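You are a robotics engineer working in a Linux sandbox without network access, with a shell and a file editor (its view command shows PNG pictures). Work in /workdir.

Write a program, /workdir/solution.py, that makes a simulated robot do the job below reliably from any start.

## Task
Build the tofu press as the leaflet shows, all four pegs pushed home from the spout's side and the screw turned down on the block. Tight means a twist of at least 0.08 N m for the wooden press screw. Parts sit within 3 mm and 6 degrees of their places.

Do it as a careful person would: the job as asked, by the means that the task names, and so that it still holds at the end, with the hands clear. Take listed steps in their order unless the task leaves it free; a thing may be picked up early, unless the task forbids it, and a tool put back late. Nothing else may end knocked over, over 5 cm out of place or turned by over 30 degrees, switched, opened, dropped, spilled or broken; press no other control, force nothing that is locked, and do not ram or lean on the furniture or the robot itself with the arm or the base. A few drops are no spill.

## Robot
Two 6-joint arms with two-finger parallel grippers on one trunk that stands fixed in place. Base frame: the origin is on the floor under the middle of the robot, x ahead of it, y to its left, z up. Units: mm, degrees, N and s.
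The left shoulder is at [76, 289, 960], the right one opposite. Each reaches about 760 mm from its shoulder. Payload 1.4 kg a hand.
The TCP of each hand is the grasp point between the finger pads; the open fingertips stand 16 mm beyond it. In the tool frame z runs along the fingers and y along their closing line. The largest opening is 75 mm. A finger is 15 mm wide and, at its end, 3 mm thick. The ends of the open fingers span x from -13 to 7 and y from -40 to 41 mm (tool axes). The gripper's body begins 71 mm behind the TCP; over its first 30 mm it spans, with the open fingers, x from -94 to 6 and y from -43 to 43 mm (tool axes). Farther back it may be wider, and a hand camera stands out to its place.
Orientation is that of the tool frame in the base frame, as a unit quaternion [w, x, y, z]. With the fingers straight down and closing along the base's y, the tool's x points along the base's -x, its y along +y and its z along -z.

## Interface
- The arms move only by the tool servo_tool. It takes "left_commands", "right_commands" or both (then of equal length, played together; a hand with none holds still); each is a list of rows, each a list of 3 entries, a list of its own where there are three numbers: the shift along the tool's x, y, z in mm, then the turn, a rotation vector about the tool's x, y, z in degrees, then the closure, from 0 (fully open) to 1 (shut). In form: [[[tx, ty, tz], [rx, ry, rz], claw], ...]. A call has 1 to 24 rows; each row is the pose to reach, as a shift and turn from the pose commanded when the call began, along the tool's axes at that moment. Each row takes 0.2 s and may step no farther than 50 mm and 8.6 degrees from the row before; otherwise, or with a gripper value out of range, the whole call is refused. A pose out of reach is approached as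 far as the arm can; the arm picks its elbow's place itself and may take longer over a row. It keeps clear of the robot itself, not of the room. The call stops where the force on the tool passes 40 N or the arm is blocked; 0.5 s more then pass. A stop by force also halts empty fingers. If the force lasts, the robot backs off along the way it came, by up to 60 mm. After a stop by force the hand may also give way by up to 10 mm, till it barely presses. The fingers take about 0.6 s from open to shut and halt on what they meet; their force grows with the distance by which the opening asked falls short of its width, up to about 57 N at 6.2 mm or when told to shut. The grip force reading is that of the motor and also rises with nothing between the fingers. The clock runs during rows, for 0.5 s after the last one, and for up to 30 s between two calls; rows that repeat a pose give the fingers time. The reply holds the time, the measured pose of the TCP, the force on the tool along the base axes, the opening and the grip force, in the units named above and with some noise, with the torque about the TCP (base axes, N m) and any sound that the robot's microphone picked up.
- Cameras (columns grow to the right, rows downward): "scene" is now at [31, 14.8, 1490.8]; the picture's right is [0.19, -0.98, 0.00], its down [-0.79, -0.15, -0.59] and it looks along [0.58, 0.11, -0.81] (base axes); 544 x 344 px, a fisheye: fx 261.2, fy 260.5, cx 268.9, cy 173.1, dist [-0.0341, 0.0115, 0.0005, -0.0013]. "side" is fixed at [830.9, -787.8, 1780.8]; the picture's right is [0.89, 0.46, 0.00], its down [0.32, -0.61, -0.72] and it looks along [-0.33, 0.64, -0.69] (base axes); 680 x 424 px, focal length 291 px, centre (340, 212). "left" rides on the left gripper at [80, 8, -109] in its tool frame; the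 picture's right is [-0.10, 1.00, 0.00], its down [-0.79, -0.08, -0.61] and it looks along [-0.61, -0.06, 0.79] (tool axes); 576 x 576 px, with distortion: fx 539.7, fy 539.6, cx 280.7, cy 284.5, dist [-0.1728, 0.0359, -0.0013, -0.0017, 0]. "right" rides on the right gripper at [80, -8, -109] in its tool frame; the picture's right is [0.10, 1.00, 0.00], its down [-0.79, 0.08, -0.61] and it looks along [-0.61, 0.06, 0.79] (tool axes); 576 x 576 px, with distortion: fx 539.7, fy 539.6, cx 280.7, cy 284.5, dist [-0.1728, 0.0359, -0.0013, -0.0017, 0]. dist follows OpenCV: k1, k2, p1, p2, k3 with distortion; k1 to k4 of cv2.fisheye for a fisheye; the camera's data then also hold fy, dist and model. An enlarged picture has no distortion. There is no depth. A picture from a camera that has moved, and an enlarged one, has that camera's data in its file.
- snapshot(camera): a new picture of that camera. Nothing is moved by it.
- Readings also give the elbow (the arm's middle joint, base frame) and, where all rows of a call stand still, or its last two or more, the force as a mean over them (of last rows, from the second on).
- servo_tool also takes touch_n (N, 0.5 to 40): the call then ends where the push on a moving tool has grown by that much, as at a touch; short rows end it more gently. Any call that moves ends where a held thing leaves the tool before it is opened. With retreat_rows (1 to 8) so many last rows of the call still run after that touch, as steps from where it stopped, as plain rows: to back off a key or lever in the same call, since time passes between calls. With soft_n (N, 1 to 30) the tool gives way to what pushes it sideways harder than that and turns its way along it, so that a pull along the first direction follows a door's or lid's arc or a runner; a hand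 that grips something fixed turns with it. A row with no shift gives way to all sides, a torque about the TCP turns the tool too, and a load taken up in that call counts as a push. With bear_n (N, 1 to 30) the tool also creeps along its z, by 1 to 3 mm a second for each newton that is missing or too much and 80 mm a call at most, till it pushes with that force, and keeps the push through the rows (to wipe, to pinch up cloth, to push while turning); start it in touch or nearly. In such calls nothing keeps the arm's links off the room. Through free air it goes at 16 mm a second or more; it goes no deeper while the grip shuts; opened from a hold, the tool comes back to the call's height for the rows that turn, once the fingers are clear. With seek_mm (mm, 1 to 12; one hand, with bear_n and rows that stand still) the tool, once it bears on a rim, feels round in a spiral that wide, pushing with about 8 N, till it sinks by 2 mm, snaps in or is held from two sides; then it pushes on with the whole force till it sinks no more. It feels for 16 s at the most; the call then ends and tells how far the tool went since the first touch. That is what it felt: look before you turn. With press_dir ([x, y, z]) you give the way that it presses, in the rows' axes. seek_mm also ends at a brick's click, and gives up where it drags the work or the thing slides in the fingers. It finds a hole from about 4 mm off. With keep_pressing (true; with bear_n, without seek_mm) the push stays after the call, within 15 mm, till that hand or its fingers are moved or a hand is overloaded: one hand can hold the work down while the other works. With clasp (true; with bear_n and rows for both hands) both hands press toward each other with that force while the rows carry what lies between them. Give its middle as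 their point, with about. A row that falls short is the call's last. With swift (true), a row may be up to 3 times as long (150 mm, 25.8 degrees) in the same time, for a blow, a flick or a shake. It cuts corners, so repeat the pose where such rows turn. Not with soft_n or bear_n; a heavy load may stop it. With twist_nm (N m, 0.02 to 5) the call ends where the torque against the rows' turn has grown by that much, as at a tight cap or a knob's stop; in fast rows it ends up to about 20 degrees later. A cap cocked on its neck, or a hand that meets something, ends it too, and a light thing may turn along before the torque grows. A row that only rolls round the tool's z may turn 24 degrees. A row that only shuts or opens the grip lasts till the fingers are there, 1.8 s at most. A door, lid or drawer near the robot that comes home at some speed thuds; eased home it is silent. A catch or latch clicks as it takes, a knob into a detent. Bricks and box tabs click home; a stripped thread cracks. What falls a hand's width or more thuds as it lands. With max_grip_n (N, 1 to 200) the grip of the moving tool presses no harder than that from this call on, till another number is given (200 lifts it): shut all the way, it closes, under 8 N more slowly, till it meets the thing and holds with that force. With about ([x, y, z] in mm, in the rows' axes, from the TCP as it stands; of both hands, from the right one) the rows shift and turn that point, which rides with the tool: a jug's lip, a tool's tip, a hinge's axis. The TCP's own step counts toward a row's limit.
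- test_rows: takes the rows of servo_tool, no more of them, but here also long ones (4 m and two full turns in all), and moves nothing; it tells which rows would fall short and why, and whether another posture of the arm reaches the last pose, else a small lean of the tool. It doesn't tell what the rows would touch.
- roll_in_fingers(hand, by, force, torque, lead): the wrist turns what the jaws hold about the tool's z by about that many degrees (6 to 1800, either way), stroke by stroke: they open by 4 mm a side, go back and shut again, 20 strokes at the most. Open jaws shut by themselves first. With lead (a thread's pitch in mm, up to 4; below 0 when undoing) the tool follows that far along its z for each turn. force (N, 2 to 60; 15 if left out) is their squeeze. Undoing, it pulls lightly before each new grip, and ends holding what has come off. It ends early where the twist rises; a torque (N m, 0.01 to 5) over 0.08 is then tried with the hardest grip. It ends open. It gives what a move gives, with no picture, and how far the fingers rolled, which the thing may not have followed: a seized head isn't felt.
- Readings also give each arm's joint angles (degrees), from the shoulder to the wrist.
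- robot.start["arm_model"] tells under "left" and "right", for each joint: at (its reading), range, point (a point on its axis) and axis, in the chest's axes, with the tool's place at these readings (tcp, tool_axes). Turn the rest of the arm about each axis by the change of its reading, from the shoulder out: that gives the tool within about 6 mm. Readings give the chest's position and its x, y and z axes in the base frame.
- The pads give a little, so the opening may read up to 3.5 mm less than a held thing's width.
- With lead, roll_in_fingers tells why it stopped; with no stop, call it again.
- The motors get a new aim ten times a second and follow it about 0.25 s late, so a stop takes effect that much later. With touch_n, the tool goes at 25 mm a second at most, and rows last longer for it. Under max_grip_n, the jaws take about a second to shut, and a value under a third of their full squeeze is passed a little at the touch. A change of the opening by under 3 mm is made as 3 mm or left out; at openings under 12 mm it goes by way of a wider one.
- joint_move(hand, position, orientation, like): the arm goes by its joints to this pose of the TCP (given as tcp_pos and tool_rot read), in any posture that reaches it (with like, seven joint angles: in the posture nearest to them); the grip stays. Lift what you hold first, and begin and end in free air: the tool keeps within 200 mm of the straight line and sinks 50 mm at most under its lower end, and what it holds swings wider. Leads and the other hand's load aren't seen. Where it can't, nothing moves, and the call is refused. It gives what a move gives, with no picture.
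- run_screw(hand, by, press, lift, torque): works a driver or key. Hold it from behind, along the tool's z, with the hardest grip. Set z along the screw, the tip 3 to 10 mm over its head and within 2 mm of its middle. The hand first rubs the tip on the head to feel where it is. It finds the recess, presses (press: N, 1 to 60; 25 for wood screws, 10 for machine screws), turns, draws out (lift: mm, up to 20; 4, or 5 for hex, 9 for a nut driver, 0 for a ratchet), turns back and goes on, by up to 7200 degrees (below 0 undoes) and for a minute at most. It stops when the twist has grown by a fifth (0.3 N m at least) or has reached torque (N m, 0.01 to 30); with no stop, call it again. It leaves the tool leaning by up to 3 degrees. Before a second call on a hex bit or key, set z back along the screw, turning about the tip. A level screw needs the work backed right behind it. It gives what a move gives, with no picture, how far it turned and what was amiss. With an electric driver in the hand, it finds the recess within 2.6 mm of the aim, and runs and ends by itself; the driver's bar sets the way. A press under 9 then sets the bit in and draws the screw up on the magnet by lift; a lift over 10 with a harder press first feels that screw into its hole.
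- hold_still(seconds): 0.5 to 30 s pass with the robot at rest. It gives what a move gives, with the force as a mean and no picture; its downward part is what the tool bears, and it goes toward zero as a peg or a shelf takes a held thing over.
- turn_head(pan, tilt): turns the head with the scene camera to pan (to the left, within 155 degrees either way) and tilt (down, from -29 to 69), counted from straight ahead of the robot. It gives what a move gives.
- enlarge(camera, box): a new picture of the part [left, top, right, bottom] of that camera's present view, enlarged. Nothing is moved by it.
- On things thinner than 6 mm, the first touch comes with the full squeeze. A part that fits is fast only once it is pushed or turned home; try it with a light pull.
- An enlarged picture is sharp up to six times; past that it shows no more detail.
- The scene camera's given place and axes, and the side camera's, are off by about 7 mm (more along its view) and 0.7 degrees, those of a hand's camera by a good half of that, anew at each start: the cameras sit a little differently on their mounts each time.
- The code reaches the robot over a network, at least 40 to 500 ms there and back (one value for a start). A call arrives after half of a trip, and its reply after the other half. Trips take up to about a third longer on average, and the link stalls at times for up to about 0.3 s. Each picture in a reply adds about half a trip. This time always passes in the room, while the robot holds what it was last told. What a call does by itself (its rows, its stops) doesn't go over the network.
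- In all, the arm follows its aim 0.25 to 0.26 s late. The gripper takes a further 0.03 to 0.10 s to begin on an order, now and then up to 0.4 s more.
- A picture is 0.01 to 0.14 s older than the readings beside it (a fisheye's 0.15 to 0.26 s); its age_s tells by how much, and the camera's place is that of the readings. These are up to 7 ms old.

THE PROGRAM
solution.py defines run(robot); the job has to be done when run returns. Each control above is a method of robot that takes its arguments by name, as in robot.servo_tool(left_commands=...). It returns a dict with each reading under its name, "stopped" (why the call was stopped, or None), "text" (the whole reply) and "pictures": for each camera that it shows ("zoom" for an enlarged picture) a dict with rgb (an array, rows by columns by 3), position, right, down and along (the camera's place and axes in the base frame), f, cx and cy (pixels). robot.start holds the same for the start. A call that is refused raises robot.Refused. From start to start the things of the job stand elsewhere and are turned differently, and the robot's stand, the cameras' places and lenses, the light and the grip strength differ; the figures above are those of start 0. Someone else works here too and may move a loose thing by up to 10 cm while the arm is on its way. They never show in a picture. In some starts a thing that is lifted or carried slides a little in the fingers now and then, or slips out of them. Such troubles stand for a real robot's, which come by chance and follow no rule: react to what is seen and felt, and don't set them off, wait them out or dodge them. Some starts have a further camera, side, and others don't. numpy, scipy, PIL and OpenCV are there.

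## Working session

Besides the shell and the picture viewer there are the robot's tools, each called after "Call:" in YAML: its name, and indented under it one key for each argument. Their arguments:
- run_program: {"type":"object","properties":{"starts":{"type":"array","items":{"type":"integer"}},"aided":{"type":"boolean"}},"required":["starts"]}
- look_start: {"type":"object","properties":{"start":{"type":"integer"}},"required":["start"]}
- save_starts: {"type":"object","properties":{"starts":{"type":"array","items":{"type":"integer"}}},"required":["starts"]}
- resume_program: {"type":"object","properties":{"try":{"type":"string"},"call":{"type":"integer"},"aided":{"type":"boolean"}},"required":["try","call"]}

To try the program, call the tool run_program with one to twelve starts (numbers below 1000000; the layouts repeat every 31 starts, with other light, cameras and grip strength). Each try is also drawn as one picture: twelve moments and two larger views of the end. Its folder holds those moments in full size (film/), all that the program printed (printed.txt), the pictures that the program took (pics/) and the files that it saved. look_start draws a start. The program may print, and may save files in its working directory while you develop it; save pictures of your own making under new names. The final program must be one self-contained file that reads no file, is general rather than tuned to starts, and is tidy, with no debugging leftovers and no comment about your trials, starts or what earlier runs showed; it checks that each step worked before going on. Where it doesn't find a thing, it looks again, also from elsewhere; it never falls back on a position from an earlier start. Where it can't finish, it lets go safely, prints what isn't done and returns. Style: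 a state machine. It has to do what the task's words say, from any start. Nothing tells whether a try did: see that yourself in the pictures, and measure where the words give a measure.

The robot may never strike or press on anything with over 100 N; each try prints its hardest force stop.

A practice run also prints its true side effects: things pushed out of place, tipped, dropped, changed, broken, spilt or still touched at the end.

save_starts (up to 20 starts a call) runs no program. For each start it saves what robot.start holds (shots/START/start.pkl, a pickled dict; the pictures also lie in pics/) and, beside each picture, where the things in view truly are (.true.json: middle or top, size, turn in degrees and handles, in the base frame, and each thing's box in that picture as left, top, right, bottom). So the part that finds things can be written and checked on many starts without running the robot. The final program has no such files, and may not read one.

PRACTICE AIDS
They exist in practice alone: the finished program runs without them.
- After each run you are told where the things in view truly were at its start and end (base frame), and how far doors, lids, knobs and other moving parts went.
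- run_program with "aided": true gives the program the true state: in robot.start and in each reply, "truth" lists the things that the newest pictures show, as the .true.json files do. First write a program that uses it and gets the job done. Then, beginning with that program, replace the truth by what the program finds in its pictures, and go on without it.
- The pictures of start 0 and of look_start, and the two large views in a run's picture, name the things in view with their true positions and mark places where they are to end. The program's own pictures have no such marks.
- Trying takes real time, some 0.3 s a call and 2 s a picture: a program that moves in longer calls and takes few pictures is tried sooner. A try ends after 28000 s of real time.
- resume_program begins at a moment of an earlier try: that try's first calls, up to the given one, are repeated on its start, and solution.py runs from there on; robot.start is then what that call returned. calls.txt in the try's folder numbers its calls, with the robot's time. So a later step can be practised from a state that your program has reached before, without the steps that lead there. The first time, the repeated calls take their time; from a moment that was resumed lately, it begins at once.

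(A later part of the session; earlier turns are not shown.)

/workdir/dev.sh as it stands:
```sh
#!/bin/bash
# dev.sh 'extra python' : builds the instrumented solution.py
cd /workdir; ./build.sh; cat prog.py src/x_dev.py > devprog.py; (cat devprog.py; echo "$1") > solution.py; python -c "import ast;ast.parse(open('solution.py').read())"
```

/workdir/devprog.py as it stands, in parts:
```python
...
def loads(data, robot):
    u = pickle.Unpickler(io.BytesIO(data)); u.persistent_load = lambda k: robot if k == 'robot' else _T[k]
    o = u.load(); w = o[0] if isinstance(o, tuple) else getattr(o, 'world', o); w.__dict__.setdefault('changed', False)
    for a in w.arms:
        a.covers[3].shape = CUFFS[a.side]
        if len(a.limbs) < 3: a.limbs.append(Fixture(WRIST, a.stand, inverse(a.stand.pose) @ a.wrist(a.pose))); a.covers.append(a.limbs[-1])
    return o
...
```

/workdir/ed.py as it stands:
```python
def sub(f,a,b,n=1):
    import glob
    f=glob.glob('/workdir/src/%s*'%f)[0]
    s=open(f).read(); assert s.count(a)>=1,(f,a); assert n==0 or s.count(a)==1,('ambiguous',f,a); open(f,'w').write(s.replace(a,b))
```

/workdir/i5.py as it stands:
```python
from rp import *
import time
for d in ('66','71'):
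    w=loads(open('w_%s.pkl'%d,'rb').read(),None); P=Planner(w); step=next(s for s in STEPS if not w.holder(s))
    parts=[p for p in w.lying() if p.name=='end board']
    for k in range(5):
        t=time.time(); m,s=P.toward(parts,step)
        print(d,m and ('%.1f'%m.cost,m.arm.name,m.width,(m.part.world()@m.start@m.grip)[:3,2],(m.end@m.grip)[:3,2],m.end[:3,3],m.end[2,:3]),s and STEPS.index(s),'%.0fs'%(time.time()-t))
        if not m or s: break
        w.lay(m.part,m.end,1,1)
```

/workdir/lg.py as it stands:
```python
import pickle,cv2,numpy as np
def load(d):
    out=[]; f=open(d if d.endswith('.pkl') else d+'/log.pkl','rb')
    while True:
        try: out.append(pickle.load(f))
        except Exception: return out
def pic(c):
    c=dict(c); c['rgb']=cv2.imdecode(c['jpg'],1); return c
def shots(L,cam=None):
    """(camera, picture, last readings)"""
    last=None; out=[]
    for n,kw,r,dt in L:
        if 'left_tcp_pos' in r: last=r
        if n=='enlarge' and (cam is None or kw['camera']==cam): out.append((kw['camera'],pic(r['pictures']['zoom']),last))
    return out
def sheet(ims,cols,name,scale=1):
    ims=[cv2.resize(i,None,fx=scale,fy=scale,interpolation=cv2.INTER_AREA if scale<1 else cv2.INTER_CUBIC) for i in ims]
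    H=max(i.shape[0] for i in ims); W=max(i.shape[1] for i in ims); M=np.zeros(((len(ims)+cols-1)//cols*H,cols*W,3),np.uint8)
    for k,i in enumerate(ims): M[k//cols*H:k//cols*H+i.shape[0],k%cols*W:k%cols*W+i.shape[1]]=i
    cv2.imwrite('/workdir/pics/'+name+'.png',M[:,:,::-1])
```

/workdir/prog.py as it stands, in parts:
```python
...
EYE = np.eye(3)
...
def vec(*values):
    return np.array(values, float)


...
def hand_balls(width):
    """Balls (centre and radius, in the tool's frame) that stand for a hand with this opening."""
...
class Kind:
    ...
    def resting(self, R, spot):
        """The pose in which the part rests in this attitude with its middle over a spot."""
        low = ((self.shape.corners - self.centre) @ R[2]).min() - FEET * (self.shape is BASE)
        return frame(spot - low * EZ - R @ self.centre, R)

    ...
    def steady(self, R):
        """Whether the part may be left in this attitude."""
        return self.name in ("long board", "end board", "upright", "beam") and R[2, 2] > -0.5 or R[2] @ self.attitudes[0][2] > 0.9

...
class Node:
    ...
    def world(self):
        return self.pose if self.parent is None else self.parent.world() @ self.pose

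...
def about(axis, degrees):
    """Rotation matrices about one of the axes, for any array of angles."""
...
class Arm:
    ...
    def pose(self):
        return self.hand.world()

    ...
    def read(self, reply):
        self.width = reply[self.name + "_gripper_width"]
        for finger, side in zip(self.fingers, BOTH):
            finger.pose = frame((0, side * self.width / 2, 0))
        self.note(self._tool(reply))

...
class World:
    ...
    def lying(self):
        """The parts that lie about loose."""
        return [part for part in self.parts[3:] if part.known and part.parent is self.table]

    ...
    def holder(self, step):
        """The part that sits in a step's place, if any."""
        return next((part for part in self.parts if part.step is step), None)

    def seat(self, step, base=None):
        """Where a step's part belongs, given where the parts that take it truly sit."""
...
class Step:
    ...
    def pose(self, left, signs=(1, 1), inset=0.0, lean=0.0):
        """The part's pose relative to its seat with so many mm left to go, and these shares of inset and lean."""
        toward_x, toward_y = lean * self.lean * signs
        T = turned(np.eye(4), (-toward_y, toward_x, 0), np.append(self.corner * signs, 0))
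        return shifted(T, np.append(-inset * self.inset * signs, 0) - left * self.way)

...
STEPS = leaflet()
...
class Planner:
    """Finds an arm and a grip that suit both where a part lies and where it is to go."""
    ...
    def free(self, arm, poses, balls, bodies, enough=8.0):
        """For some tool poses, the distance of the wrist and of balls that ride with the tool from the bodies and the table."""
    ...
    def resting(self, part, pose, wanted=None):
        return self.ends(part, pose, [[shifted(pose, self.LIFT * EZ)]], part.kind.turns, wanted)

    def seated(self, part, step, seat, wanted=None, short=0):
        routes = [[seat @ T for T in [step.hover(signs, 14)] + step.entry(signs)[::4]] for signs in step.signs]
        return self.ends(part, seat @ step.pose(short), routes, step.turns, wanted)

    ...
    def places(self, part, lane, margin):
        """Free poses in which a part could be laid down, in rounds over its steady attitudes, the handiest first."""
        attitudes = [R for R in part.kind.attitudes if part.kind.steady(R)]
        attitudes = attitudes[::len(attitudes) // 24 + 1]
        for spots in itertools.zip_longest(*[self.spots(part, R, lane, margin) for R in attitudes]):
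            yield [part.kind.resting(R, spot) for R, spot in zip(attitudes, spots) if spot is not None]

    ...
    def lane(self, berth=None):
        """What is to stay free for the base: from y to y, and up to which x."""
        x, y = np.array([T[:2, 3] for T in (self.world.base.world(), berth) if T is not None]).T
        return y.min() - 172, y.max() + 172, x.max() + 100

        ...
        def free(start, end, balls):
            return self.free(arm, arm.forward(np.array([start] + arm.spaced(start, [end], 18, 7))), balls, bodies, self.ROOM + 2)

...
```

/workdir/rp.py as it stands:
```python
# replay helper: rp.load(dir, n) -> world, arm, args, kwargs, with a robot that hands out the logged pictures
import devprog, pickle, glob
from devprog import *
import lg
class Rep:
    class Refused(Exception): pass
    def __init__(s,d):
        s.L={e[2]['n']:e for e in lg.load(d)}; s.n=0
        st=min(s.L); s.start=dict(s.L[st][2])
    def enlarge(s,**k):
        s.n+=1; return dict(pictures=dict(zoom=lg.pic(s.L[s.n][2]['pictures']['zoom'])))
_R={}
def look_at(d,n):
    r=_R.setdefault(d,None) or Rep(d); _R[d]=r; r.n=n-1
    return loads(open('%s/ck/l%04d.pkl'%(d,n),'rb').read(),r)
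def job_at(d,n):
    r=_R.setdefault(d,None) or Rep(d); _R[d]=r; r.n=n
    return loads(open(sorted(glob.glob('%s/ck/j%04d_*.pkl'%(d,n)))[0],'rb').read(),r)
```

```bash
cd /workdir; export OMP_NUM_THREADS=1; cat > i6.py <<'E'
from rp import *
import time
w=loads(open('w_66.pkl','rb').read(),None); P=Planner(w); step=next(s for s in STEPS if not w.holder(s))
p=[p for p in w.lying() if p.name=='end board'][0]; G,W,D=p.kind.grips; lane=P.lane()
on=P.seated(p,step,w.seat(step)).costs; print('onward',np.isfinite(on).sum(1),set(W[np.isfinite(on).any(0)]))
n=0; rel=np.full(on.shape,np.inf); flat=np.full(on.shape,np.inf); ups=[]
for poses in P.places(p,lane,15):
    for T in poses:
        c=P.resting(p,T).costs; n+=1; ups.append(round(T[2,2]))
        if T[2,2]>.9: rel=np.minimum(rel,c)
        else: flat=np.minimum(flat,c)
print(n,collections.Counter(ups))
for k,g in np.argwhere(np.isfinite(rel)&(W==17.3)): print(k,G[g][:3,3],G[g][:3,2],G[g][:3,0],'%.1f %.1f'%(rel[k,g],flat[k,g]))
T=p.kind.resting(EYE,vec(380,420,w.table.pose[2,3]))
for g in np.flatnonzero((W==17.3)&(G[:,2,2]<-.3)&(G[:,2,2]>-.9)&(G[:,1,2]>0)):
    print(G[g][:3,3],G[g][:3,2],G[g][:3,0],P.free(w.arms[0],(T@G[g])[None],hand_balls(24),[]))
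E
python i6.py
```

```text
onward [68 25] {np.float64(12.0)}
196 Counter({0: 106, 1: 90})
[61.4  0.  12. ] [ 0.   0.8 -0.6] [-0.   0.6  0.8] [-28.8]
[61.4 -4.6 15.9] [ 0.   0.8 -0.6] [-0.   0.6  0.8] [-24.9]
[61.4 -8.4 19.1] [ 0.   0.8 -0.6] [-0.   0.6  0.8] [-21.7]
[61.4  0.  12. ] [ 0.   0.9 -0.5] [-0.   0.5  0.9] [-45.7]
[61.4 -5.2 15. ] [ 0.   0.9 -0.5] [-0.   0.5  0.9] [-42.7]
[61.4 -9.5 17.5] [ 0.   0.9 -0.5] [-0.   0.5  0.9] [-40.2]
[61.4  0.  12. ] [ 0.   0.9 -0.3] [-0.   0.3  0.9] [-61.4]
[61.4 -5.6 14.1] [ 0.   0.9 -0.3] [-0.   0.3  0.9] [-59.4]
[ 61.4 -10.3  15.8] [ 0.   0.9 -0.3] [-0.   0.3  0.9] [-57.7]
```

```bash
cd /workdir; export OMP_NUM_THREADS=1; cat > e_n.py <<'E'
from ed import sub
sub('60','''the handiest first."""
        attitudes = [R for R in part.kind.attitudes if part.kind.steady(R)]
''','''the handiest first.

        An end board that has fallen flat can only be righted by way of standing it on end.
        """
        attitudes = [R for R in part.kind.attitudes if part.kind.steady(R)]
        if part.name == "end board" and abs(part.world()[2, 1]) > 0.7 and not part.carried:
            attitudes = attitudes[::4] + list(about(2, np.arange(0, 360, 20)) @ about(1, 90))
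''')
E
python e_n.py; ./dev.sh ''; python i5.py
```

```text
66 ('3.2', 'left', np.float64(60.0), array([ 0. ,  0.5, -0.9]), array([ 0.9,  0.2, -0.5]), array([482.8, 565.5, 811.5]), array([1., 0., 0.])) None 4s
66 ('0.4', 'left', np.float64(12.0), array([-0.1,  0.8, -0.6]), array([ 0.6,  0. , -0.8]), array([0., 0., 0.]), array([0., 0., 1.])) 3 0s
71 ('5.1', 'left', np.float64(60.0), array([ 0. ,  0.3, -0.9]), array([ 0.8,  0.5, -0.3]), array([443. , 522. , 809.4]), array([-1.,  0.,  0.])) None 22s
71 ('2.8', 'left', np.float64(12.0), array([ 0.3, -0.4, -0.9]), array([ 0.9,  0. , -0.5]), array([0., 0., 0.]), array([0., 0., 1.])) 3 0s
```

```bash
cd /workdir; ./ft.sh; ./dev.sh 'STOP=lambda job: job.troubles>=9 or job.world.robot.clock>3200'; tail -3 solution.py; cp -r src src_bak6
```

```text
=== start 1
 4.4s screw      left  cost  6.8 w57 from [320. -67. 754.] z[ 0.  0. -1.] room 31 to [357. 495. 755.] z[ 0.  0. -1.] room 31 ASIDE
12.2s peg        left  cost 11.6 w16 from [343. 390. 764.] z[-0. -0. -1.] room 56 to [345. 528. 757.] z[ 0. -0. -1.] room 48 ASIDE
 1.1s peg        left  cost  8.9 w16 from [336. 524. 754.] z[ 0.7  0.2 -0.7] room 28 to [ 425. -184.  789.] z[ 0.8  0.  -0.6] room 15 short 0
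stroke right 57 90 [ 0.5 -0.4 -0.8] 0.6s
cpu 41 sim 790 looks 180
=== start 3
 4.1s grate      right cost  6.7 w14 from [377. -97. 757.] z[-0.  0. -1.] room 47 to [ 404. -520.  757.] z[ 0.  0. -1.] room 44 ASIDE
 3.8s screw      left  cost  6.8 w57 from [364. 128. 758.] z[-0.  0. -1.] room 50 to [405. 555. 758.] z[ 0.  0. -1.] room 27 ASIDE
 2.0s peg        left  cost  7.2 w16 from [382. 445. 764.] z[ 0.6 -0.  -0.8] room 32 to [419. -84. 794.] z[ 0.6 -0.  -0.8] room 58 short 12
stroke right 57 90 [ 0.6 -0.2 -0.8] 0.4s
cpu 33 sim 825 looks 185
=== start 6
 4.0s grate      right cost  7.1 w14 from [ 301. -219.  757.] z[-0.  0. -1.] room 25 to [ 334. -652.  757.] z[-0.  0. -1.] room 35 ASIDE
 8.9s upright    right cost  5.1 w34 from [ 555. -392.  765.] z[-0.   0.3 -0.9] room 12 to [ 250. -616.  801.] z[ 0.9  0.  -0.3] room 18 ASIDE
 7.2s peg        right cost  7.6 w16 from [303. 150. 766.] z[-0.   0.3 -1. ] room 27 to [ 296. -628.  760.] z[-0.  0. -1.] room 42 ASIDE
 2.9s peg        left  cost  6.4 w16 from [303. 198. 767.] z[-0. -0. -1.] room 27 to [368. 428. 760.] z[ 0. -0. -1.] room 53 ASIDE
 3.5s peg        left  cost  6.0 w16 from [303. 242. 767.] z[-0.  0. -1.] room 27 to [356. 380. 760.] z[ 0. -0. -1.] room 56 ASIDE
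 2.2s screw      left  cost  6.8 w57 from [467. 373. 757.] z[-0.  0. -1.] room 41 to [408. 406. 758.] z[-0. -0. -1.] room 41 ASIDE
stroke right 17 150 [ 0.3 -0.4 -0.9] 0.3s
cpu 53 sim 947 looks 202
=== start 7
 5.0s screw      left  cost  7.4 w57 from [369. 186. 800.] z[ 0.7  0.3 -0.6] room 28 to [341. 582. 756.] z[ 0.6 -0.2 -0.8] room 22 ASIDE
 5.7s peg        left  cost  9.6 w16 from [363. 436. 768.] z[-0.  0. -1.] room 51 to [332. 500. 761.] z[ 0. -0. -1.] room 52 ASIDE
 1.6s peg        left  cost  7.1 w16 from [324. 500. 759.] z[ 0.6 -0.  -0.8] room 35 to [419. -95. 795.] z[ 0.6 -0.  -0.8] room 58 short 12
stroke right 57 90 [ 0.6 -0.2 -0.8] 0.5s
cpu 39 sim 837 looks 185
=== start 8
 3.9s screw      right cost  6.8 w57 from [399.  43. 754.] z[-0. -0. -1.] room 31 to [ 448. -470.  754.] z[-0.  0. -1.] room 44 ASIDE
 2.0s peg        left  cost  7.3 w16 from [387. 485. 760.] z[ 0.6 -0.  -0.8] room 40 to [418. -63. 791.] z[ 0.6 -0.  -0.8] room 59 short 12
stroke left 17 90 [-0.1 -0.6 -0.8] 0.4s
cpu 30 sim 806 looks 180
=== start 9
 4.2s screw      left  cost  6.8 w57 from [385.  50. 755.] z[ 0. -0. -1.] room 43 to [388. 498. 756.] z[ 0.  0. -1.] room 49 ASIDE
13.4s peg        left  cost 11.8 w16 from [378. 381. 765.] z[-0. -0. -1.] room 52 to [356. 536. 758.] z[ 0. -0. -1.] room 47 ASIDE
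19.7s peg        left  cost  9.1 w16 from [346. 536. 755.] z[ 0.7 -0.  -0.7] room 38 to [ 426. -183.  790.] z[ 0.8  0.  -0.6] room 14 short 0
stroke right 57 90 [ 0.5 -0.4 -0.8] 0.5s
cpu 58 sim 805 looks 182
=== start 10
 4.9s screw      left  cost  6.8 w57 from [327. -25. 757.] z[ 0.  0. -1.] room 41 to [364. 510. 757.] z[ 0.  0. -1.] room 51 ASIDE
 6.6s peg        left  cost 11.1 w16 from [349. 249. 766.] z[-0.  0. -1.] room 56 to [333. 540. 759.] z[ 0. -0. -1.] room 48 ASIDE
 1.1s peg        left  cost  8.4 w16 from [324. 536. 756.] z[ 0.7  0.2 -0.7] room 28 to [ 421. -181.  792.] z[ 0.8 -0.  -0.6] room 23 short 0
stroke right 57 90 [ 0.5 -0.4 -0.8] 0.4s
cpu 35 sim 800 looks 180
=== start 11
 1.2s peg        right cost  6.5 w16 from [343. 204. 762.] z[ 0.3  0.2 -0.9] room 31 to [ 430. -213.  789.] z[ 0.3  0.7 -0.7] room 43 short 12
 5.3s screw      right cost  7.7 w57 from [266. 140. 754.] z[-0.2  0.1 -1. ] room 20 to [ 377. -629.  754.] z[-0.1 -0.1 -1. ] room 36 ASIDE
stroke right 57 90 [ 0.4 -0.5 -0.8] 0.5s
cpu 33 sim 842 looks 184
=== start 13
 3.6s upright    right cost  3.5 w34 from [ 567. -299.  764.] z[ 0.   0.5 -0.9] room 22 to [ 397. -550.  803.] z[ 0.7  0.6 -0.5] room 29 ASIDE
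 1.8s peg        left  cost  8.7 w16 from [409. 387. 762.] z[ 0.8 -0.  -0.6] room 24 to [ 420. -177.  792.] z[ 0.8 -0.  -0.6] room 29 short 0
stroke right 57 90 [ 0.5 -0.4 -0.8] 0.5s
cpu 30 sim 845 looks 182
=== start 15
 2.1s peg        left  cost  7.3 w16 from [403. 434. 754.] z[ 0.6  0.  -0.8] room 35 to [423. -98. 784.] z[ 0.6 -0.  -0.8] room 57 short 12
 2.9s screw      left  cost  6.8 w57 from [462. 542. 747.] z[ 0. -0. -1.] room 23 to [420. 526. 748.] z[-0. -0. -1.] room 43 ASIDE
stroke right 57 90 [ 0.7 -0.4 -0.6] 0.5s
cpu 32 sim 826 looks 182
=== start 16
 5.3s peg        left  cost 11.1 w16 from [340. 395. 773.] z[-0. -0. -1.] room 55 to [356. 464. 765.] z[ 0. -0. -1.] room 51 ASIDE
 1.2s peg        left  cost  8.5 w16 from [346. 464. 762.] z[ 0.7 -0.  -0.7] room 25 to [ 423. -179.  798.] z[ 0.8  0.  -0.6] room 23 short 0
stroke right 57 90 [ 0.5 -0.4 -0.8] 0.5s
cpu 30 sim 790 looks 180
=== start 4
 2.8s grate      right cost  6.7 w14 from [ 377. -106.  751.] z[ 0.  0. -1.] room 49 to [ 404. -532.  751.] z[ 0.  0. -1.] room 43 ASIDE
 3.2s screw      left  cost  6.8 w57 from [440.  62. 751.] z[-0.  0. -1.] room 33 to [387. 586. 752.] z[ 0.  0. -1.] room 25 ASIDE
 1.8s peg        left  cost  7.3 w16 from [386. 439. 758.] z[ 0.6 -0.  -0.8] room 33 to [417. -93. 788.] z[ 0.6 -0.  -0.8] room 58 short 12
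stroke right 57 90 [ 0.6 -0.3 -0.8] 0.3s
cpu 28 sim 852 looks 185
        r.say(traceback.format_exc()); print(traceback.format_exc()[-400:])
    print('steps', sum(p.step is not None for p in job.world.parts), 'troubles', job.troubles, 'calls', r.n, 'clock', r.clock, 'cpu %.0f' % time.process_time())
STOP=lambda job: job.troubles>=9 or job.world.robot.clock>3200
```

Call:
run_program:
  starts: [110,20,21,22,23,24,25,26,27,28,29,30]

```text
start 110: the program ran to its end; ended at 1903 s after 950 calls; force stops 0; side effects: none; picture: runs/023_start110/film.png
truly, at the start (base frame, mm): tofu press base middle [566.0, -43.0, 771.0], turned -88.0 degrees; long side board middle [656.0, 281.0, 781.0], turned -89.0 degrees; long side board middle [601.0, 280.0, 781.0], turned -89.0 degrees; short end board middle [545.0, 324.0, 777.0], turned -89.0 degrees; short end board middle [490.0, 323.0, 777.0], turned -89.0 degrees; slatted drain grate middle [422.0, -315.0, 755.0], turned -90.0 degrees; press lid middle [525.0, -315.0, 776.0], turned -90.0 degrees; round pressure block middle [517.0, 196.0, 760.0], turned -89.0 degrees; press upright middle [670.0, -317.0, 757.0], turned 0.0 degrees; press upright middle [608.0, -317.0, 757.0], turned 0.0 degrees; cross beam middle [535.0, -447.0, 758.0], turned 0.0 degrees; locking peg middle [409.0, 379.0, 755.0], turned -89.0 degrees; locking peg middle [410.0, 335.0, 755.0], turned -89.0 degrees; locking peg middle [411.0, 291.0, 755.0], turned -89.0 degrees; locking peg middle [411.0, 247.0, 755.0], turned -89.0 degrees; wooden press screw middle [385.0, -102.0, 749.0], turned 94.0 degrees
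truly, at the end (base frame, mm): tofu press base middle [449.0, -56.0, 771.0], turned -91.0 degrees; long side board middle [415.0, -55.0, 795.0], turned -91.0 degrees; long side board middle [507.0, -57.0, 795.0], turned -91.0 degrees; short end board middle [462.0, 15.0, 799.0], turned -1.0 degrees; short end board middle [459.0, -127.0, 799.0], turned 179.0 degrees; slatted drain grate middle [462.0, -55.0, 777.0], turned -91.0 degrees; press lid middle [460.0, -56.0, 814.0], turned 89.0 degrees; round pressure block middle [459.0, -56.0, 848.0], turned -59.0 degrees; press upright middle [459.0, -181.0, 840.0], turned 89.0 degrees; press upright middle [462.0, 69.0, 840.0], turned 89.0 degrees; cross beam middle [461.0, -55.0, 881.0], turned 89.0 degrees; locking peg middle [456.0, 69.0, 785.0], turned -91.0 degrees; locking peg middle [453.0, -181.0, 785.0], turned -91.0 degrees; locking peg middle [453.0, -180.0, 896.0], turned -92.0 degrees; locking peg middle [457.0, 70.0, 896.0], turned -91.0 degrees; wooden press screw middle [461.0, -55.0, 894.0], turned 129.0 degrees
The press is built and its screw is tight.
steps 15 troubles 0 calls 950 clock 1901.4 cpu 183

start 20: the program ran to its end; ended at 1543 s after 998 calls; force stops 0; side effects: none; picture: runs/023_start20/film.png
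truly, at the start (base frame, mm): tofu press base middle [517.0, 9.0, 771.0], turned -93.0 degrees; long side board middle [620.0, 325.0, 781.0], turned -90.0 degrees; long side board middle [565.0, 325.0, 781.0], turned -90.0 degrees; short end board middle [510.0, 370.0, 777.0], turned -90.0 degrees; short end board middle [455.0, 370.0, 777.0], turned -90.0 degrees; slatted drain grate middle [365.0, -289.0, 755.0], turned -88.0 degrees; press lid middle [468.0, -285.0, 776.0], turned -88.0 degrees; round pressure block middle [480.0, 242.0, 760.0], turned -90.0 degrees; press upright middle [613.0, -282.0, 757.0], turned 2.0 degrees; press upright middle [551.0, -285.0, 757.0], turned 2.0 degrees; cross beam middle [483.0, -417.0, 758.0], turned 2.0 degrees; locking peg middle [375.0, 427.0, 755.0], turned -90.0 degrees; locking peg middle [375.0, 383.0, 755.0], turned -90.0 degrees; locking peg middle [375.0, 339.0, 755.0], turned -90.0 degrees; locking peg middle [375.0, 295.0, 755.0], turned -90.0 degrees; wooden press screw middle [429.0, 525.0, 749.0], turned 147.0 degrees
truly, at the end (base frame, mm): tofu press base middle [462.0, 23.0, 771.0], turned -89.0 degrees; long side board middle [427.0, 22.0, 795.0], turned -89.0 degrees; long side board middle [520.0, 23.0, 795.0], turned 90.0 degrees; short end board middle [473.0, 93.0, 799.0], turned 1.0 degrees; short end board middle [473.0, -49.0, 799.0], turned -180.0 degrees; slatted drain grate middle [474.0, 21.0, 777.0], turned -90.0 degrees; press lid middle [475.0, 23.0, 814.0], turned 90.0 degrees; round pressure block middle [475.0, 23.0, 848.0], turned -90.0 degrees; press upright middle [475.0, -102.0, 840.0], turned 91.0 degrees; press upright middle [472.0, 148.0, 840.0], turned 91.0 degrees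; cross beam middle [474.0, 24.0, 881.0], turned 91.0 degrees; locking peg middle [469.0, -101.0, 896.0], turned -90.0 degrees; locking peg middle [467.0, 148.0, 896.0], turned -89.0 degrees; locking peg middle [467.0, 148.0, 785.0], turned -90.0 degrees; locking peg middle [469.0, -102.0, 785.0], turned -90.0 degrees; wooden press screw middle [474.0, 24.0, 894.0], turned 111.0 degrees
The press is built and its screw is tight.
steps 15 troubles 0 calls 998 clock 1542.5 cpu 157

start 21: the program ran to its end; ended at 2129 s after 1126 calls; force stops 0; side effects: none; picture: runs/023_start21/film.png
truly, at the start (base frame, mm): tofu press base middle [559.0, -37.0, 771.0], turned -86.0 degrees; long side board middle [659.0, 294.0, 781.0], turned -87.0 degrees; long side board middle [604.0, 292.0, 781.0], turned -87.0 degrees; short end board middle [547.0, 334.0, 777.0], turned -87.0 degrees; short end board middle [492.0, 331.0, 777.0], turned -87.0 degrees; slatted drain grate middle [401.0, -356.0, 755.0], turned -84.0 degrees; press lid middle [503.0, -346.0, 776.0], turned -84.0 degrees; round pressure block middle [382.0, -121.0, 753.0], turned 86.0 degrees; press upright middle [648.0, -334.0, 757.0], turned 6.0 degrees; press upright middle [586.0, -340.0, 757.0], turned 6.0 degrees; cross beam middle [526.0, -477.0, 758.0], turned 6.0 degrees; locking peg middle [410.0, 385.0, 755.0], turned -87.0 degrees; locking peg middle [412.0, 341.0, 755.0], turned -87.0 degrees; locking peg middle [414.0, 297.0, 755.0], turned -87.0 degrees; locking peg middle [416.0, 253.0, 755.0], turned -87.0 degrees; wooden press screw middle [551.0, 192.0, 756.0], turned -99.0 degrees
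truly, at the end (base frame, mm): tofu press base middle [469.0, -74.0, 771.0], turned -87.0 degrees; long side board middle [434.0, -76.0, 795.0], turned -87.0 degrees; long side board middle [526.0, -72.0, 795.0], turned -87.0 degrees; short end board middle [477.0, -3.0, 799.0], turned -177.0 degrees; short end board middle [483.0, -146.0, 799.0], turned 3.0 degrees; slatted drain grate middle [481.0, -76.0, 777.0], turned -88.0 degrees; press lid middle [482.0, -76.0, 814.0], turned 93.0 degrees; round pressure block middle [482.0, -76.0, 848.0], turned 125.0 degrees; press upright middle [486.0, -199.0, 840.0], turned 93.0 degrees; press upright middle [475.0, 51.0, 840.0], turned 93.0 degrees; cross beam middle [481.0, -73.0, 881.0], turned 93.0 degrees; locking peg middle [480.0, -198.0, 785.0], turned -87.0 degrees; locking peg middle [469.0, 51.0, 785.0], turned -87.0 degrees; locking peg middle [480.0, -199.0, 896.0], turned -87.0 degrees; locking peg middle [469.0, 51.0, 896.0], turned -87.0 degrees; wooden press screw middle [481.0, -73.0, 894.0], turned 112.0 degrees
fetch: the block is not where it was expected
fit: the peg does not go in
rake: the screw is not where it was expected
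The press is built and its screw is tight.
steps 15 troubles 3 calls 1126 clock 2127.6 cpu 212

start 22: the program ran to its end; ended at 1758 s after 1105 calls; force stops 0; side effects: none; picture: runs/023_start22/film.png
truly, at the start (base frame, mm): tofu press base middle [469.0, -90.0, 771.0], turned -90.0 degrees; long side board middle [555.0, 225.0, 781.0], turned -91.0 degrees; long side board middle [501.0, 226.0, 781.0], turned -91.0 degrees; short end board middle [446.0, 271.0, 777.0], turned -91.0 degrees; short end board middle [391.0, 272.0, 777.0], turned -91.0 degrees; slatted drain grate middle [304.0, -373.0, 755.0], turned -94.0 degrees; press lid middle [407.0, -379.0, 776.0], turned -94.0 degrees; round pressure block middle [414.0, 144.0, 760.0], turned -91.0 degrees; press upright middle [551.0, -391.0, 757.0], turned -4.0 degrees; press upright middle [489.0, -387.0, 757.0], turned -4.0 degrees; cross beam middle [408.0, -512.0, 758.0], turned -4.0 degrees; locking peg middle [312.0, 330.0, 755.0], turned -91.0 degrees; locking peg middle [311.0, 286.0, 755.0], turned -91.0 degrees; locking peg middle [311.0, 242.0, 755.0], turned -91.0 degrees; locking peg middle [310.0, 198.0, 755.0], turned -91.0 degrees; wooden press screw middle [313.0, -167.0, 749.0], turned -119.0 degrees
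truly, at the end (base frame, mm): tofu press base middle [470.0, -90.0, 771.0], turned -90.0 degrees; long side board middle [435.0, -91.0, 795.0], turned -90.0 degrees; long side board middle [528.0, -91.0, 795.0], turned -90.0 degrees; short end board middle [481.0, -19.0, 799.0], turned 0.0 degrees; short end board middle [481.0, -162.0, 799.0], turned -180.0 degrees; slatted drain grate middle [482.0, -92.0, 777.0], turned -90.0 degrees; press lid middle [482.0, -93.0, 814.0], turned 90.0 degrees; round pressure block middle [483.0, -93.0, 848.0], turned -41.0 degrees; press upright middle [482.0, -215.0, 840.0], turned 90.0 degrees; press upright middle [481.0, 35.0, 840.0], turned 90.0 degrees; cross beam middle [482.0, -89.0, 881.0], turned 90.0 degrees; locking peg middle [475.0, 36.0, 896.0], turned -90.0 degrees; locking peg middle [475.0, 35.0, 785.0], turned -90.0 degrees; locking peg middle [476.0, -216.0, 897.0], turned -91.0 degrees; locking peg middle [476.0, -215.0, 785.0], turned -90.0 degrees; wooden press screw middle [482.0, -89.0, 894.0], turned 49.0 degrees
fit: the upright is not where it was expected
The press is built and its screw is tight.
steps 15 troubles 1 calls 1105 clock 1756.9 cpu 189

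start 23: the program ran to its end; ended at 1805 s after 985 calls; force stops 0; side effects: none; picture: runs/023_start23/film.png
truly, at the start (base frame, mm): tofu press base middle [531.0, -92.0, 771.0], turned -94.0 degrees; long side board middle [620.0, 225.0, 781.0], turned -90.0 degrees; long side board middle [565.0, 225.0, 781.0], turned -90.0 degrees; short end board middle [510.0, 270.0, 777.0], turned -90.0 degrees; short end board middle [455.0, 270.0, 777.0], turned -90.0 degrees; slatted drain grate middle [365.0, -368.0, 755.0], turned -89.0 degrees; press lid middle [468.0, -366.0, 776.0], turned -89.0 degrees; round pressure block middle [535.0, 479.0, 753.0], turned -111.0 degrees; press upright middle [613.0, -366.0, 757.0], turned 1.0 degrees; press upright middle [551.0, -367.0, 757.0], turned 1.0 degrees; cross beam middle [480.0, -498.0, 758.0], turned 1.0 degrees; locking peg middle [375.0, 327.0, 755.0], turned -90.0 degrees; locking peg middle [375.0, 283.0, 755.0], turned -90.0 degrees; locking peg middle [375.0, 239.0, 755.0], turned -90.0 degrees; locking peg middle [375.0, 195.0, 755.0], turned -90.0 degrees; wooden press screw middle [330.0, -35.0, 749.0], turned 103.0 degrees
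truly, at the end (base frame, mm): tofu press base middle [451.0, -94.0, 771.0], turned -92.0 degrees; long side board middle [416.0, -93.0, 795.0], turned -92.0 degrees; long side board middle [508.0, -96.0, 795.0], turned -92.0 degrees; short end board middle [460.0, -165.0, 799.0], turned -2.0 degrees; short end board middle [464.0, -23.0, 799.0], turned -2.0 degrees; slatted drain grate middle [463.0, -94.0, 777.0], turned -92.0 degrees; press lid middle [462.0, -93.0, 814.0], turned 88.0 degrees; round pressure block middle [461.0, -93.0, 848.0], turned 87.0 degrees; press upright middle [458.0, -219.0, 840.0], turned 88.0 degrees; press upright middle [466.0, 30.0, 840.0], turned 88.0 degrees; cross beam middle [463.0, -95.0, 881.0], turned 88.0 degrees; locking peg middle [460.0, 31.0, 785.0], turned -92.0 degrees; locking peg middle [453.0, -219.0, 896.0], turned -93.0 degrees; locking peg middle [461.0, 31.0, 896.0], turned -92.0 degrees; locking peg middle [453.0, -218.0, 785.0], turned -92.0 degrees; wooden press screw middle [463.0, -95.0, 894.0], turned 68.0 degrees
The press is built and its screw is tight.
steps 15 troubles 0 calls 985 clock 1803.6 cpu 158

start 24: the program ran to its end; ended at 2017 s after 1045 calls; force stops 0; side effects: none; picture: runs/023_start24/film.png
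truly, at the start (base frame, mm): tofu press base middle [580.0, -49.0, 771.0], turned -88.0 degrees; long side board middle [659.0, 273.0, 781.0], turned -95.0 degrees; long side board middle [604.0, 278.0, 781.0], turned -95.0 degrees; short end board middle [553.0, 327.0, 777.0], turned -95.0 degrees; short end board middle [498.0, 332.0, 777.0], turned -95.0 degrees; slatted drain grate middle [404.0, -127.0, 748.0], turned -109.0 degrees; press lid middle [512.0, -319.0, 776.0], turned -92.0 degrees; round pressure block middle [393.0, 21.0, 753.0], turned -166.0 degrees; press upright middle [657.0, -327.0, 757.0], turned -2.0 degrees; press upright middle [595.0, -325.0, 757.0], turned -2.0 degrees; cross beam middle [516.0, -451.0, 758.0], turned -2.0 degrees; locking peg middle [423.0, 395.0, 755.0], turned -95.0 degrees; locking peg middle [419.0, 351.0, 755.0], turned -95.0 degrees; locking peg middle [416.0, 308.0, 755.0], turned -95.0 degrees; locking peg middle [412.0, 264.0, 755.0], turned -95.0 degrees; wooden press screw middle [370.0, 210.0, 779.0], turned 78.0 degrees
truly, at the end (base frame, mm): tofu press base middle [456.0, -53.0, 771.0], turned -94.0 degrees; long side board middle [421.0, -51.0, 795.0], turned -94.0 degrees; long side board middle [513.0, -58.0, 795.0], turned -94.0 degrees; short end board middle [471.0, 17.0, 799.0], turned 176.0 degrees; short end board middle [462.0, -126.0, 799.0], turned 176.0 degrees; slatted drain grate middle [466.0, -56.0, 777.0], turned -94.0 degrees; press lid middle [466.0, -56.0, 814.0], turned -94.0 degrees; round pressure block middle [465.0, -56.0, 848.0], turned 61.0 degrees; press upright middle [459.0, -178.0, 840.0], turned 86.0 degrees; press upright middle [475.0, 71.0, 840.0], turned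 86.0 degrees; cross beam middle [468.0, -53.0, 881.0], turned 86.0 degrees; locking peg middle [469.0, 71.0, 785.0], turned -94.0 degrees; locking peg middle [453.0, -177.0, 896.0], turned -94.0 degrees; locking peg middle [470.0, 72.0, 896.0], turned -94.0 degrees; wooden press screw middle [468.0, -53.0, 894.0], turned 6.0 degrees; press parts tray middle [520.0, -360.0, 745.0], turned -92.0 degrees
The press is built and its screw is tight.
steps 15 troubles 0 calls 1045 clock 2015.6 cpu 215

start 25: the program ran to its end; ended at 2066 s after 1126 calls; force stops 0; side effects: none; picture: runs/023_start25/film.png
truly, at the start (base frame, mm): tofu press base middle [465.0, -98.0, 771.0], turned -88.0 degrees; long side board middle [570.0, 225.0, 781.0], turned -90.0 degrees; long side board middle [515.0, 225.0, 781.0], turned -90.0 degrees; short end board middle [460.0, 270.0, 777.0], turned -90.0 degrees; short end board middle [405.0, 270.0, 777.0], turned -90.0 degrees; slatted drain grate middle [303.0, -369.0, 755.0], turned -91.0 degrees; press lid middle [406.0, -371.0, 776.0], turned -91.0 degrees; round pressure block middle [430.0, 142.0, 760.0], turned -90.0 degrees; press upright middle [551.0, -376.0, 757.0], turned -1.0 degrees; press upright middle [489.0, -374.0, 757.0], turned -1.0 degrees; cross beam middle [413.0, -503.0, 758.0], turned -1.0 degrees; locking peg middle [325.0, 327.0, 755.0], turned -90.0 degrees; locking peg middle [325.0, 283.0, 755.0], turned -90.0 degrees; locking peg middle [325.0, 239.0, 755.0], turned -90.0 degrees; locking peg middle [325.0, 195.0, 755.0], turned -90.0 degrees; wooden press screw middle [520.0, 451.0, 749.0], turned 164.0 degrees
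truly, at the end (base frame, mm): tofu press base middle [459.0, -97.0, 771.0], turned -89.0 degrees; long side board middle [424.0, -98.0, 795.0], turned -89.0 degrees; long side board middle [516.0, -96.0, 795.0], turned -89.0 degrees; short end board middle [468.0, -25.0, 799.0], turned 1.0 degrees; short end board middle [470.0, -169.0, 799.0], turned -179.0 degrees; slatted drain grate middle [469.0, -98.0, 777.0], turned -89.0 degrees; press lid middle [470.0, -97.0, 814.0], turned 91.0 degrees; round pressure block middle [470.0, -97.0, 848.0], turned -59.0 degrees; press upright middle [472.0, -221.0, 840.0], turned 91.0 degrees; press upright middle [468.0, 29.0, 840.0], turned 91.0 degrees; cross beam middle [470.0, -95.0, 881.0], turned 91.0 degrees; locking peg middle [462.0, 29.0, 785.0], turned -89.0 degrees; locking peg middle [466.0, -221.0, 896.0], turned -89.0 degrees; locking peg middle [462.0, 29.0, 896.0], turned -90.0 degrees; locking peg middle [466.0, -221.0, 785.0], turned -89.0 degrees; wooden press screw middle [470.0, -95.0, 894.0], turned 71.0 degrees
fetch: the upright is not where it was expected
fetch: the right hand has missed the peg
The press is built and its screw is tight.
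steps 15 troubles 2 calls 1126 clock 2064.4 cpu 197

start 26: the program ran to its end; ended at 1687 s after 1035 calls; force stops 0; side effects: none; picture: runs/023_start26/film.png
truly, at the start (base frame, mm): tofu press base middle [478.0, -38.0, 771.0], turned -94.0 degrees; long side board middle [570.0, 275.0, 781.0], turned -90.0 degrees; long side board middle [515.0, 275.0, 781.0], turned -90.0 degrees; short end board middle [460.0, 320.0, 777.0], turned -90.0 degrees; short end board middle [405.0, 320.0, 777.0], turned -90.0 degrees; slatted drain grate middle [302.0, -336.0, 755.0], turned -87.0 degrees; press lid middle [405.0, -331.0, 776.0], turned -87.0 degrees; round pressure block middle [299.0, 119.0, 753.0], turned 105.0 degrees; press upright middle [550.0, -327.0, 757.0], turned 3.0 degrees; press upright middle [488.0, -329.0, 757.0], turned 3.0 degrees; cross beam middle [421.0, -463.0, 758.0], turned 3.0 degrees; locking peg middle [325.0, 377.0, 755.0], turned -90.0 degrees; locking peg middle [325.0, 333.0, 755.0], turned -90.0 degrees; locking peg middle [325.0, 289.0, 755.0], turned -90.0 degrees; locking peg middle [325.0, 245.0, 755.0], turned -90.0 degrees; wooden press screw middle [290.0, 7.0, 749.0], turned 77.0 degrees
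truly, at the end (base frame, mm): tofu press base middle [440.0, -45.0, 771.0], turned -88.0 degrees; long side board middle [404.0, -46.0, 795.0], turned -88.0 degrees; long side board middle [497.0, -44.0, 795.0], turned -88.0 degrees; short end board middle [448.0, 26.0, 799.0], turned 2.0 degrees; short end board middle [452.0, -116.0, 799.0], turned -178.0 degrees; slatted drain grate middle [452.0, -43.0, 777.0], turned -88.0 degrees; press lid middle [449.0, -44.0, 814.0], turned -88.0 degrees; round pressure block middle [449.0, -43.0, 848.0], turned 127.0 degrees; press upright middle [454.0, -170.0, 840.0], turned 92.0 degrees; press upright middle [447.0, 80.0, 840.0], turned 92.0 degrees; cross beam middle [451.0, -44.0, 881.0], turned 92.0 degrees; locking peg middle [441.0, 80.0, 785.0], turned -88.0 degrees; locking peg middle [441.0, 80.0, 896.0], turned -89.0 degrees; locking peg middle [449.0, -169.0, 896.0], turned -89.0 degrees; locking peg middle [448.0, -170.0, 785.0], turned -89.0 degrees; wooden press screw middle [451.0, -44.0, 894.0], turned 51.0 degrees
The press is built and its screw is tight.
steps 15 troubles 0 calls 1035 clock 1686.7 cpu 187

start 27: the program ran to its end; ended at 1864 s after 1005 calls; force stops 0; side effects: none; picture: runs/023_start27/film.png
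truly, at the start (base frame, mm): tofu press base middle [563.0, -32.0, 771.0], turned -88.0 degrees; long side board middle [670.0, 275.0, 781.0], turned -90.0 degrees; long side board middle [615.0, 275.0, 781.0], turned -90.0 degrees; short end board middle [560.0, 320.0, 777.0], turned -90.0 degrees; short end board middle [505.0, 320.0, 777.0], turned -90.0 degrees; slatted drain grate middle [403.0, -341.0, 755.0], turned -89.0 degrees; press lid middle [506.0, -340.0, 776.0], turned -89.0 degrees; round pressure block middle [517.0, 174.0, 760.0], turned 20.0 degrees; press upright middle [651.0, -341.0, 757.0], turned 1.0 degrees; press upright middle [589.0, -341.0, 757.0], turned 1.0 degrees; cross beam middle [518.0, -472.0, 758.0], turned 1.0 degrees; locking peg middle [425.0, 377.0, 755.0], turned -90.0 degrees; locking peg middle [425.0, 333.0, 755.0], turned -90.0 degrees; locking peg middle [425.0, 289.0, 755.0], turned -90.0 degrees; locking peg middle [425.0, 245.0, 755.0], turned -90.0 degrees; wooden press screw middle [353.0, 346.0, 772.0], turned -100.0 degrees
truly, at the end (base frame, mm): tofu press base middle [457.0, -77.0, 771.0], turned -88.0 degrees; long side board middle [514.0, -75.0, 795.0], turned -89.0 degrees; long side board middle [422.0, -78.0, 795.0], turned -89.0 degrees; short end board middle [467.0, -5.0, 799.0], turned -178.0 degrees; short end board middle [469.0, -148.0, 799.0], turned -178.0 degrees; slatted drain grate middle [468.0, -77.0, 777.0], turned -89.0 degrees; press lid middle [467.0, -75.0, 814.0], turned -89.0 degrees; round pressure block middle [467.0, -75.0, 848.0], turned 21.0 degrees; press upright middle [471.0, -201.0, 840.0], turned 92.0 degrees; press upright middle [464.0, 49.0, 840.0], turned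 92.0 degrees; cross beam middle [469.0, -75.0, 881.0], turned 92.0 degrees; locking peg middle [459.0, 49.0, 896.0], turned -88.0 degrees; locking peg middle [466.0, -201.0, 896.0], turned -89.0 degrees; locking peg middle [459.0, 48.0, 785.0], turned -89.0 degrees; locking peg middle [465.0, -202.0, 785.0], turned -88.0 degrees; wooden press screw middle [469.0, -75.0, 894.0], turned 111.0 degrees
fit: the base is not where it was expected
put_down: something lies where the long board was to be laid
The press is built and its screw is tight.
steps 15 troubles 2 calls 1005 clock 1862.6 cpu 191

start 28: the program ran to its end; ended at 1655 s after 1004 calls; force stops 0; side effects: none; picture: runs/023_start28/film.png
truly, at the start (base frame, mm): tofu press base middle [517.0, -52.0, 771.0], turned -89.0 degrees; long side board middle [620.0, 275.0, 781.0], turned -90.0 degrees; long side board middle [565.0, 275.0, 781.0], turned -90.0 degrees; short end board middle [510.0, 320.0, 777.0], turned -90.0 degrees; short end board middle [455.0, 320.0, 777.0], turned -90.0 degrees; slatted drain grate middle [365.0, -335.0, 755.0], turned -89.0 degrees; press lid middle [468.0, -333.0, 776.0], turned -89.0 degrees; round pressure block middle [351.0, 35.0, 753.0], turned -70.0 degrees; press upright middle [613.0, -332.0, 757.0], turned 1.0 degrees; press upright middle [551.0, -333.0, 757.0], turned 1.0 degrees; cross beam middle [481.0, -465.0, 758.0], turned 1.0 degrees; locking peg middle [375.0, 377.0, 755.0], turned -90.0 degrees; locking peg middle [375.0, 333.0, 755.0], turned -90.0 degrees; locking peg middle [375.0, 289.0, 755.0], turned -90.0 degrees; locking peg middle [375.0, 245.0, 755.0], turned -90.0 degrees; wooden press screw middle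 [368.0, 446.0, 749.0], turned -120.0 degrees
truly, at the end (base frame, mm): tofu press base middle [448.0, -58.0, 771.0], turned -91.0 degrees; long side board middle [413.0, -57.0, 795.0], turned -91.0 degrees; long side board middle [505.0, -58.0, 795.0], turned -91.0 degrees; short end board middle [459.0, 14.0, 799.0], turned -1.0 degrees; short end board middle [458.0, -129.0, 799.0], turned 179.0 degrees; slatted drain grate middle [459.0, -57.0, 777.0], turned -91.0 degrees; press lid middle [458.0, -58.0, 814.0], turned -91.0 degrees; round pressure block middle [458.0, -57.0, 848.0], turned -20.0 degrees; press upright middle [458.0, -183.0, 840.0], turned 89.0 degrees; press upright middle [461.0, 67.0, 840.0], turned 89.0 degrees; cross beam middle [460.0, -58.0, 881.0], turned 89.0 degrees; locking peg middle [455.0, 67.0, 785.0], turned -91.0 degrees; locking peg middle [453.0, -183.0, 896.0], turned -91.0 degrees; locking peg middle [455.0, 67.0, 896.0], turned -91.0 degrees; locking peg middle [452.0, -183.0, 785.0], turned -91.0 degrees; wooden press screw middle [460.0, -58.0, 894.0], turned 69.0 degrees
lay_down: the left arm was stopped: stopped in row 5 (left hand): the held thing left the tool; the commanded pose is now the measured one
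The press is built and its screw is tight.
steps 15 troubles 1 calls 1004 clock 1654.4 cpu 170

start 29: the program ran to its end; ended at 1992 s after 1111 calls; force stops 0; side effects: none; picture: runs/023_start29/film.png
truly, at the start (base frame, mm): tofu press base middle [596.0, 3.0, 771.0], turned -90.0 degrees; long side board middle [670.0, 325.0, 781.0], turned -90.0 degrees; long side board middle [615.0, 325.0, 781.0], turned -90.0 degrees; short end board middle [560.0, 370.0, 777.0], turned -90.0 degrees; short end board middle [505.0, 370.0, 777.0], turned -90.0 degrees; slatted drain grate middle [392.0, -285.0, 755.0], turned -89.0 degrees; press lid middle [495.0, -283.0, 776.0], turned -89.0 degrees; round pressure block middle [346.0, 283.0, 753.0], turned 23.0 degrees; press upright middle [640.0, -282.0, 757.0], turned 1.0 degrees; press upright middle [578.0, -283.0, 757.0], turned 1.0 degrees; cross beam middle [508.0, -415.0, 758.0], turned 1.0 degrees; locking peg middle [425.0, 427.0, 755.0], turned -90.0 degrees; locking peg middle [425.0, 383.0, 755.0], turned -90.0 degrees; locking peg middle [425.0, 339.0, 755.0], turned -90.0 degrees; locking peg middle [425.0, 295.0, 755.0], turned -90.0 degrees; wooden press screw middle [404.0, 37.0, 749.0], turned -88.0 degrees
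truly, at the end (base frame, mm): tofu press base middle [446.0, 18.0, 771.0], turned -91.0 degrees; long side board middle [412.0, 18.0, 795.0], turned -91.0 degrees; long side board middle [504.0, 17.0, 795.0], turned -91.0 degrees; short end board middle [459.0, 89.0, 799.0], turned 179.0 degrees; short end board middle [456.0, -53.0, 799.0], turned 179.0 degrees; slatted drain grate middle [458.0, 17.0, 777.0], turned -91.0 degrees; press lid middle [459.0, 18.0, 814.0], turned -91.0 degrees; round pressure block middle [459.0, 18.0, 848.0], turned -48.0 degrees; press upright middle [455.0, -108.0, 840.0], turned 89.0 degrees; press upright middle [460.0, 142.0, 840.0], turned 89.0 degrees; cross beam middle [458.0, 18.0, 881.0], turned 89.0 degrees; locking peg middle [449.0, -107.0, 785.0], turned -91.0 degrees; locking peg middle [454.0, 143.0, 896.0], turned -91.0 degrees; locking peg middle [454.0, 143.0, 785.0], turned -91.0 degrees; locking peg middle [449.0, -107.0, 896.0], turned -91.0 degrees; wooden press screw middle [458.0, 18.0, 894.0], turned 89.0 degrees
fit: the end board does not go in
fit: the end board is not where it was expected
The press is built and its screw is tight.
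steps 15 troubles 2 calls 1111 clock 1990.2 cpu 200

start 30: the program ran to its end; ended at 622 s after 264 calls; force stops 0; side effects: tofu side on the floor; picture: runs/023_start30/film.png
truly, at the start (base frame, mm): tofu press base middle [569.0, -90.0, 771.0], turned -90.0 degrees; long side board middle [650.0, 229.0, 781.0], turned -94.0 degrees; long side board middle [595.0, 233.0, 781.0], turned -94.0 degrees; short end board middle [543.0, 282.0, 777.0], turned -94.0 degrees; short end board middle [488.0, 286.0, 777.0], turned -94.0 degrees; slatted drain grate middle [400.0, -395.0, 755.0], turned -83.0 degrees; press lid middle [502.0, -383.0, 776.0], turned -83.0 degrees; round pressure block middle [392.0, -62.0, 753.0], turned -128.0 degrees; press upright middle [646.0, -368.0, 757.0], turned 7.0 degrees; press upright middle [585.0, -376.0, 757.0], turned 7.0 degrees; cross beam middle [527.0, -513.0, 758.0], turned 7.0 degrees; locking peg middle [413.0, 348.0, 755.0], turned -94.0 degrees; locking peg middle [409.0, 304.0, 755.0], turned -94.0 degrees; locking peg middle [406.0, 260.0, 755.0], turned -94.0 degrees; locking peg middle [403.0, 217.0, 755.0], turned -94.0 degrees; wooden press screw middle [401.0, 26.0, 749.0], turned -10.0 degrees
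truly, at the end (base frame, mm): tofu press base middle [463.0, -91.0, 771.0], turned -90.0 degrees; long side board middle [236.0, -107.0, 44.0], turned 176.0 degrees; long side board middle [521.0, -90.0, 795.0], turned -90.0 degrees; short end board middle [543.0, 282.0, 777.0], turned -94.0 degrees; short end board middle [570.0, 459.0, 770.0], turned -30.0 degrees; slatted drain grate middle [400.0, -395.0, 755.0], turned -83.0 degrees; press lid middle [502.0, -383.0, 776.0], turned -83.0 degrees; round pressure block middle [380.0, 448.0, 753.0], turned -88.0 degrees; press upright middle [646.0, -368.0, 757.0], turned 7.0 degrees; press upright middle [585.0, -376.0, 757.0], turned 7.0 degrees; cross beam middle [527.0, -513.0, 758.0], turned 7.0 degrees; locking peg middle [413.0, 348.0, 755.0], turned -94.0 degrees; locking peg middle [409.0, 304.0, 755.0], turned -94.0 degrees; locking peg middle [406.0, 260.0, 755.0], turned -94.0 degrees; locking peg middle [403.0, 217.0, 755.0], turned -94.0 degrees; wooden press screw middle [476.0, 422.0, 749.0], turned -170.0 degrees
fit: the end board does not go in
search: no long board is found
search: no long board is found
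search: no long board is found
search: no long board is found
search: no long board is found
search: no long board is found
search: no long board is found
search: no long board is found
Not done: long board not fitted, end board not fitted, end board not fitted, grate not fitted, lid not fitted, block not fitted, upright not fitted, upright not fitted, peg not fitted, peg not fitted, beam not fitted, peg not fitted, peg not fitted, screw not fitted, screw not tight
steps 1 troubles 9 calls 264 clock 376.1 cpu 308
```

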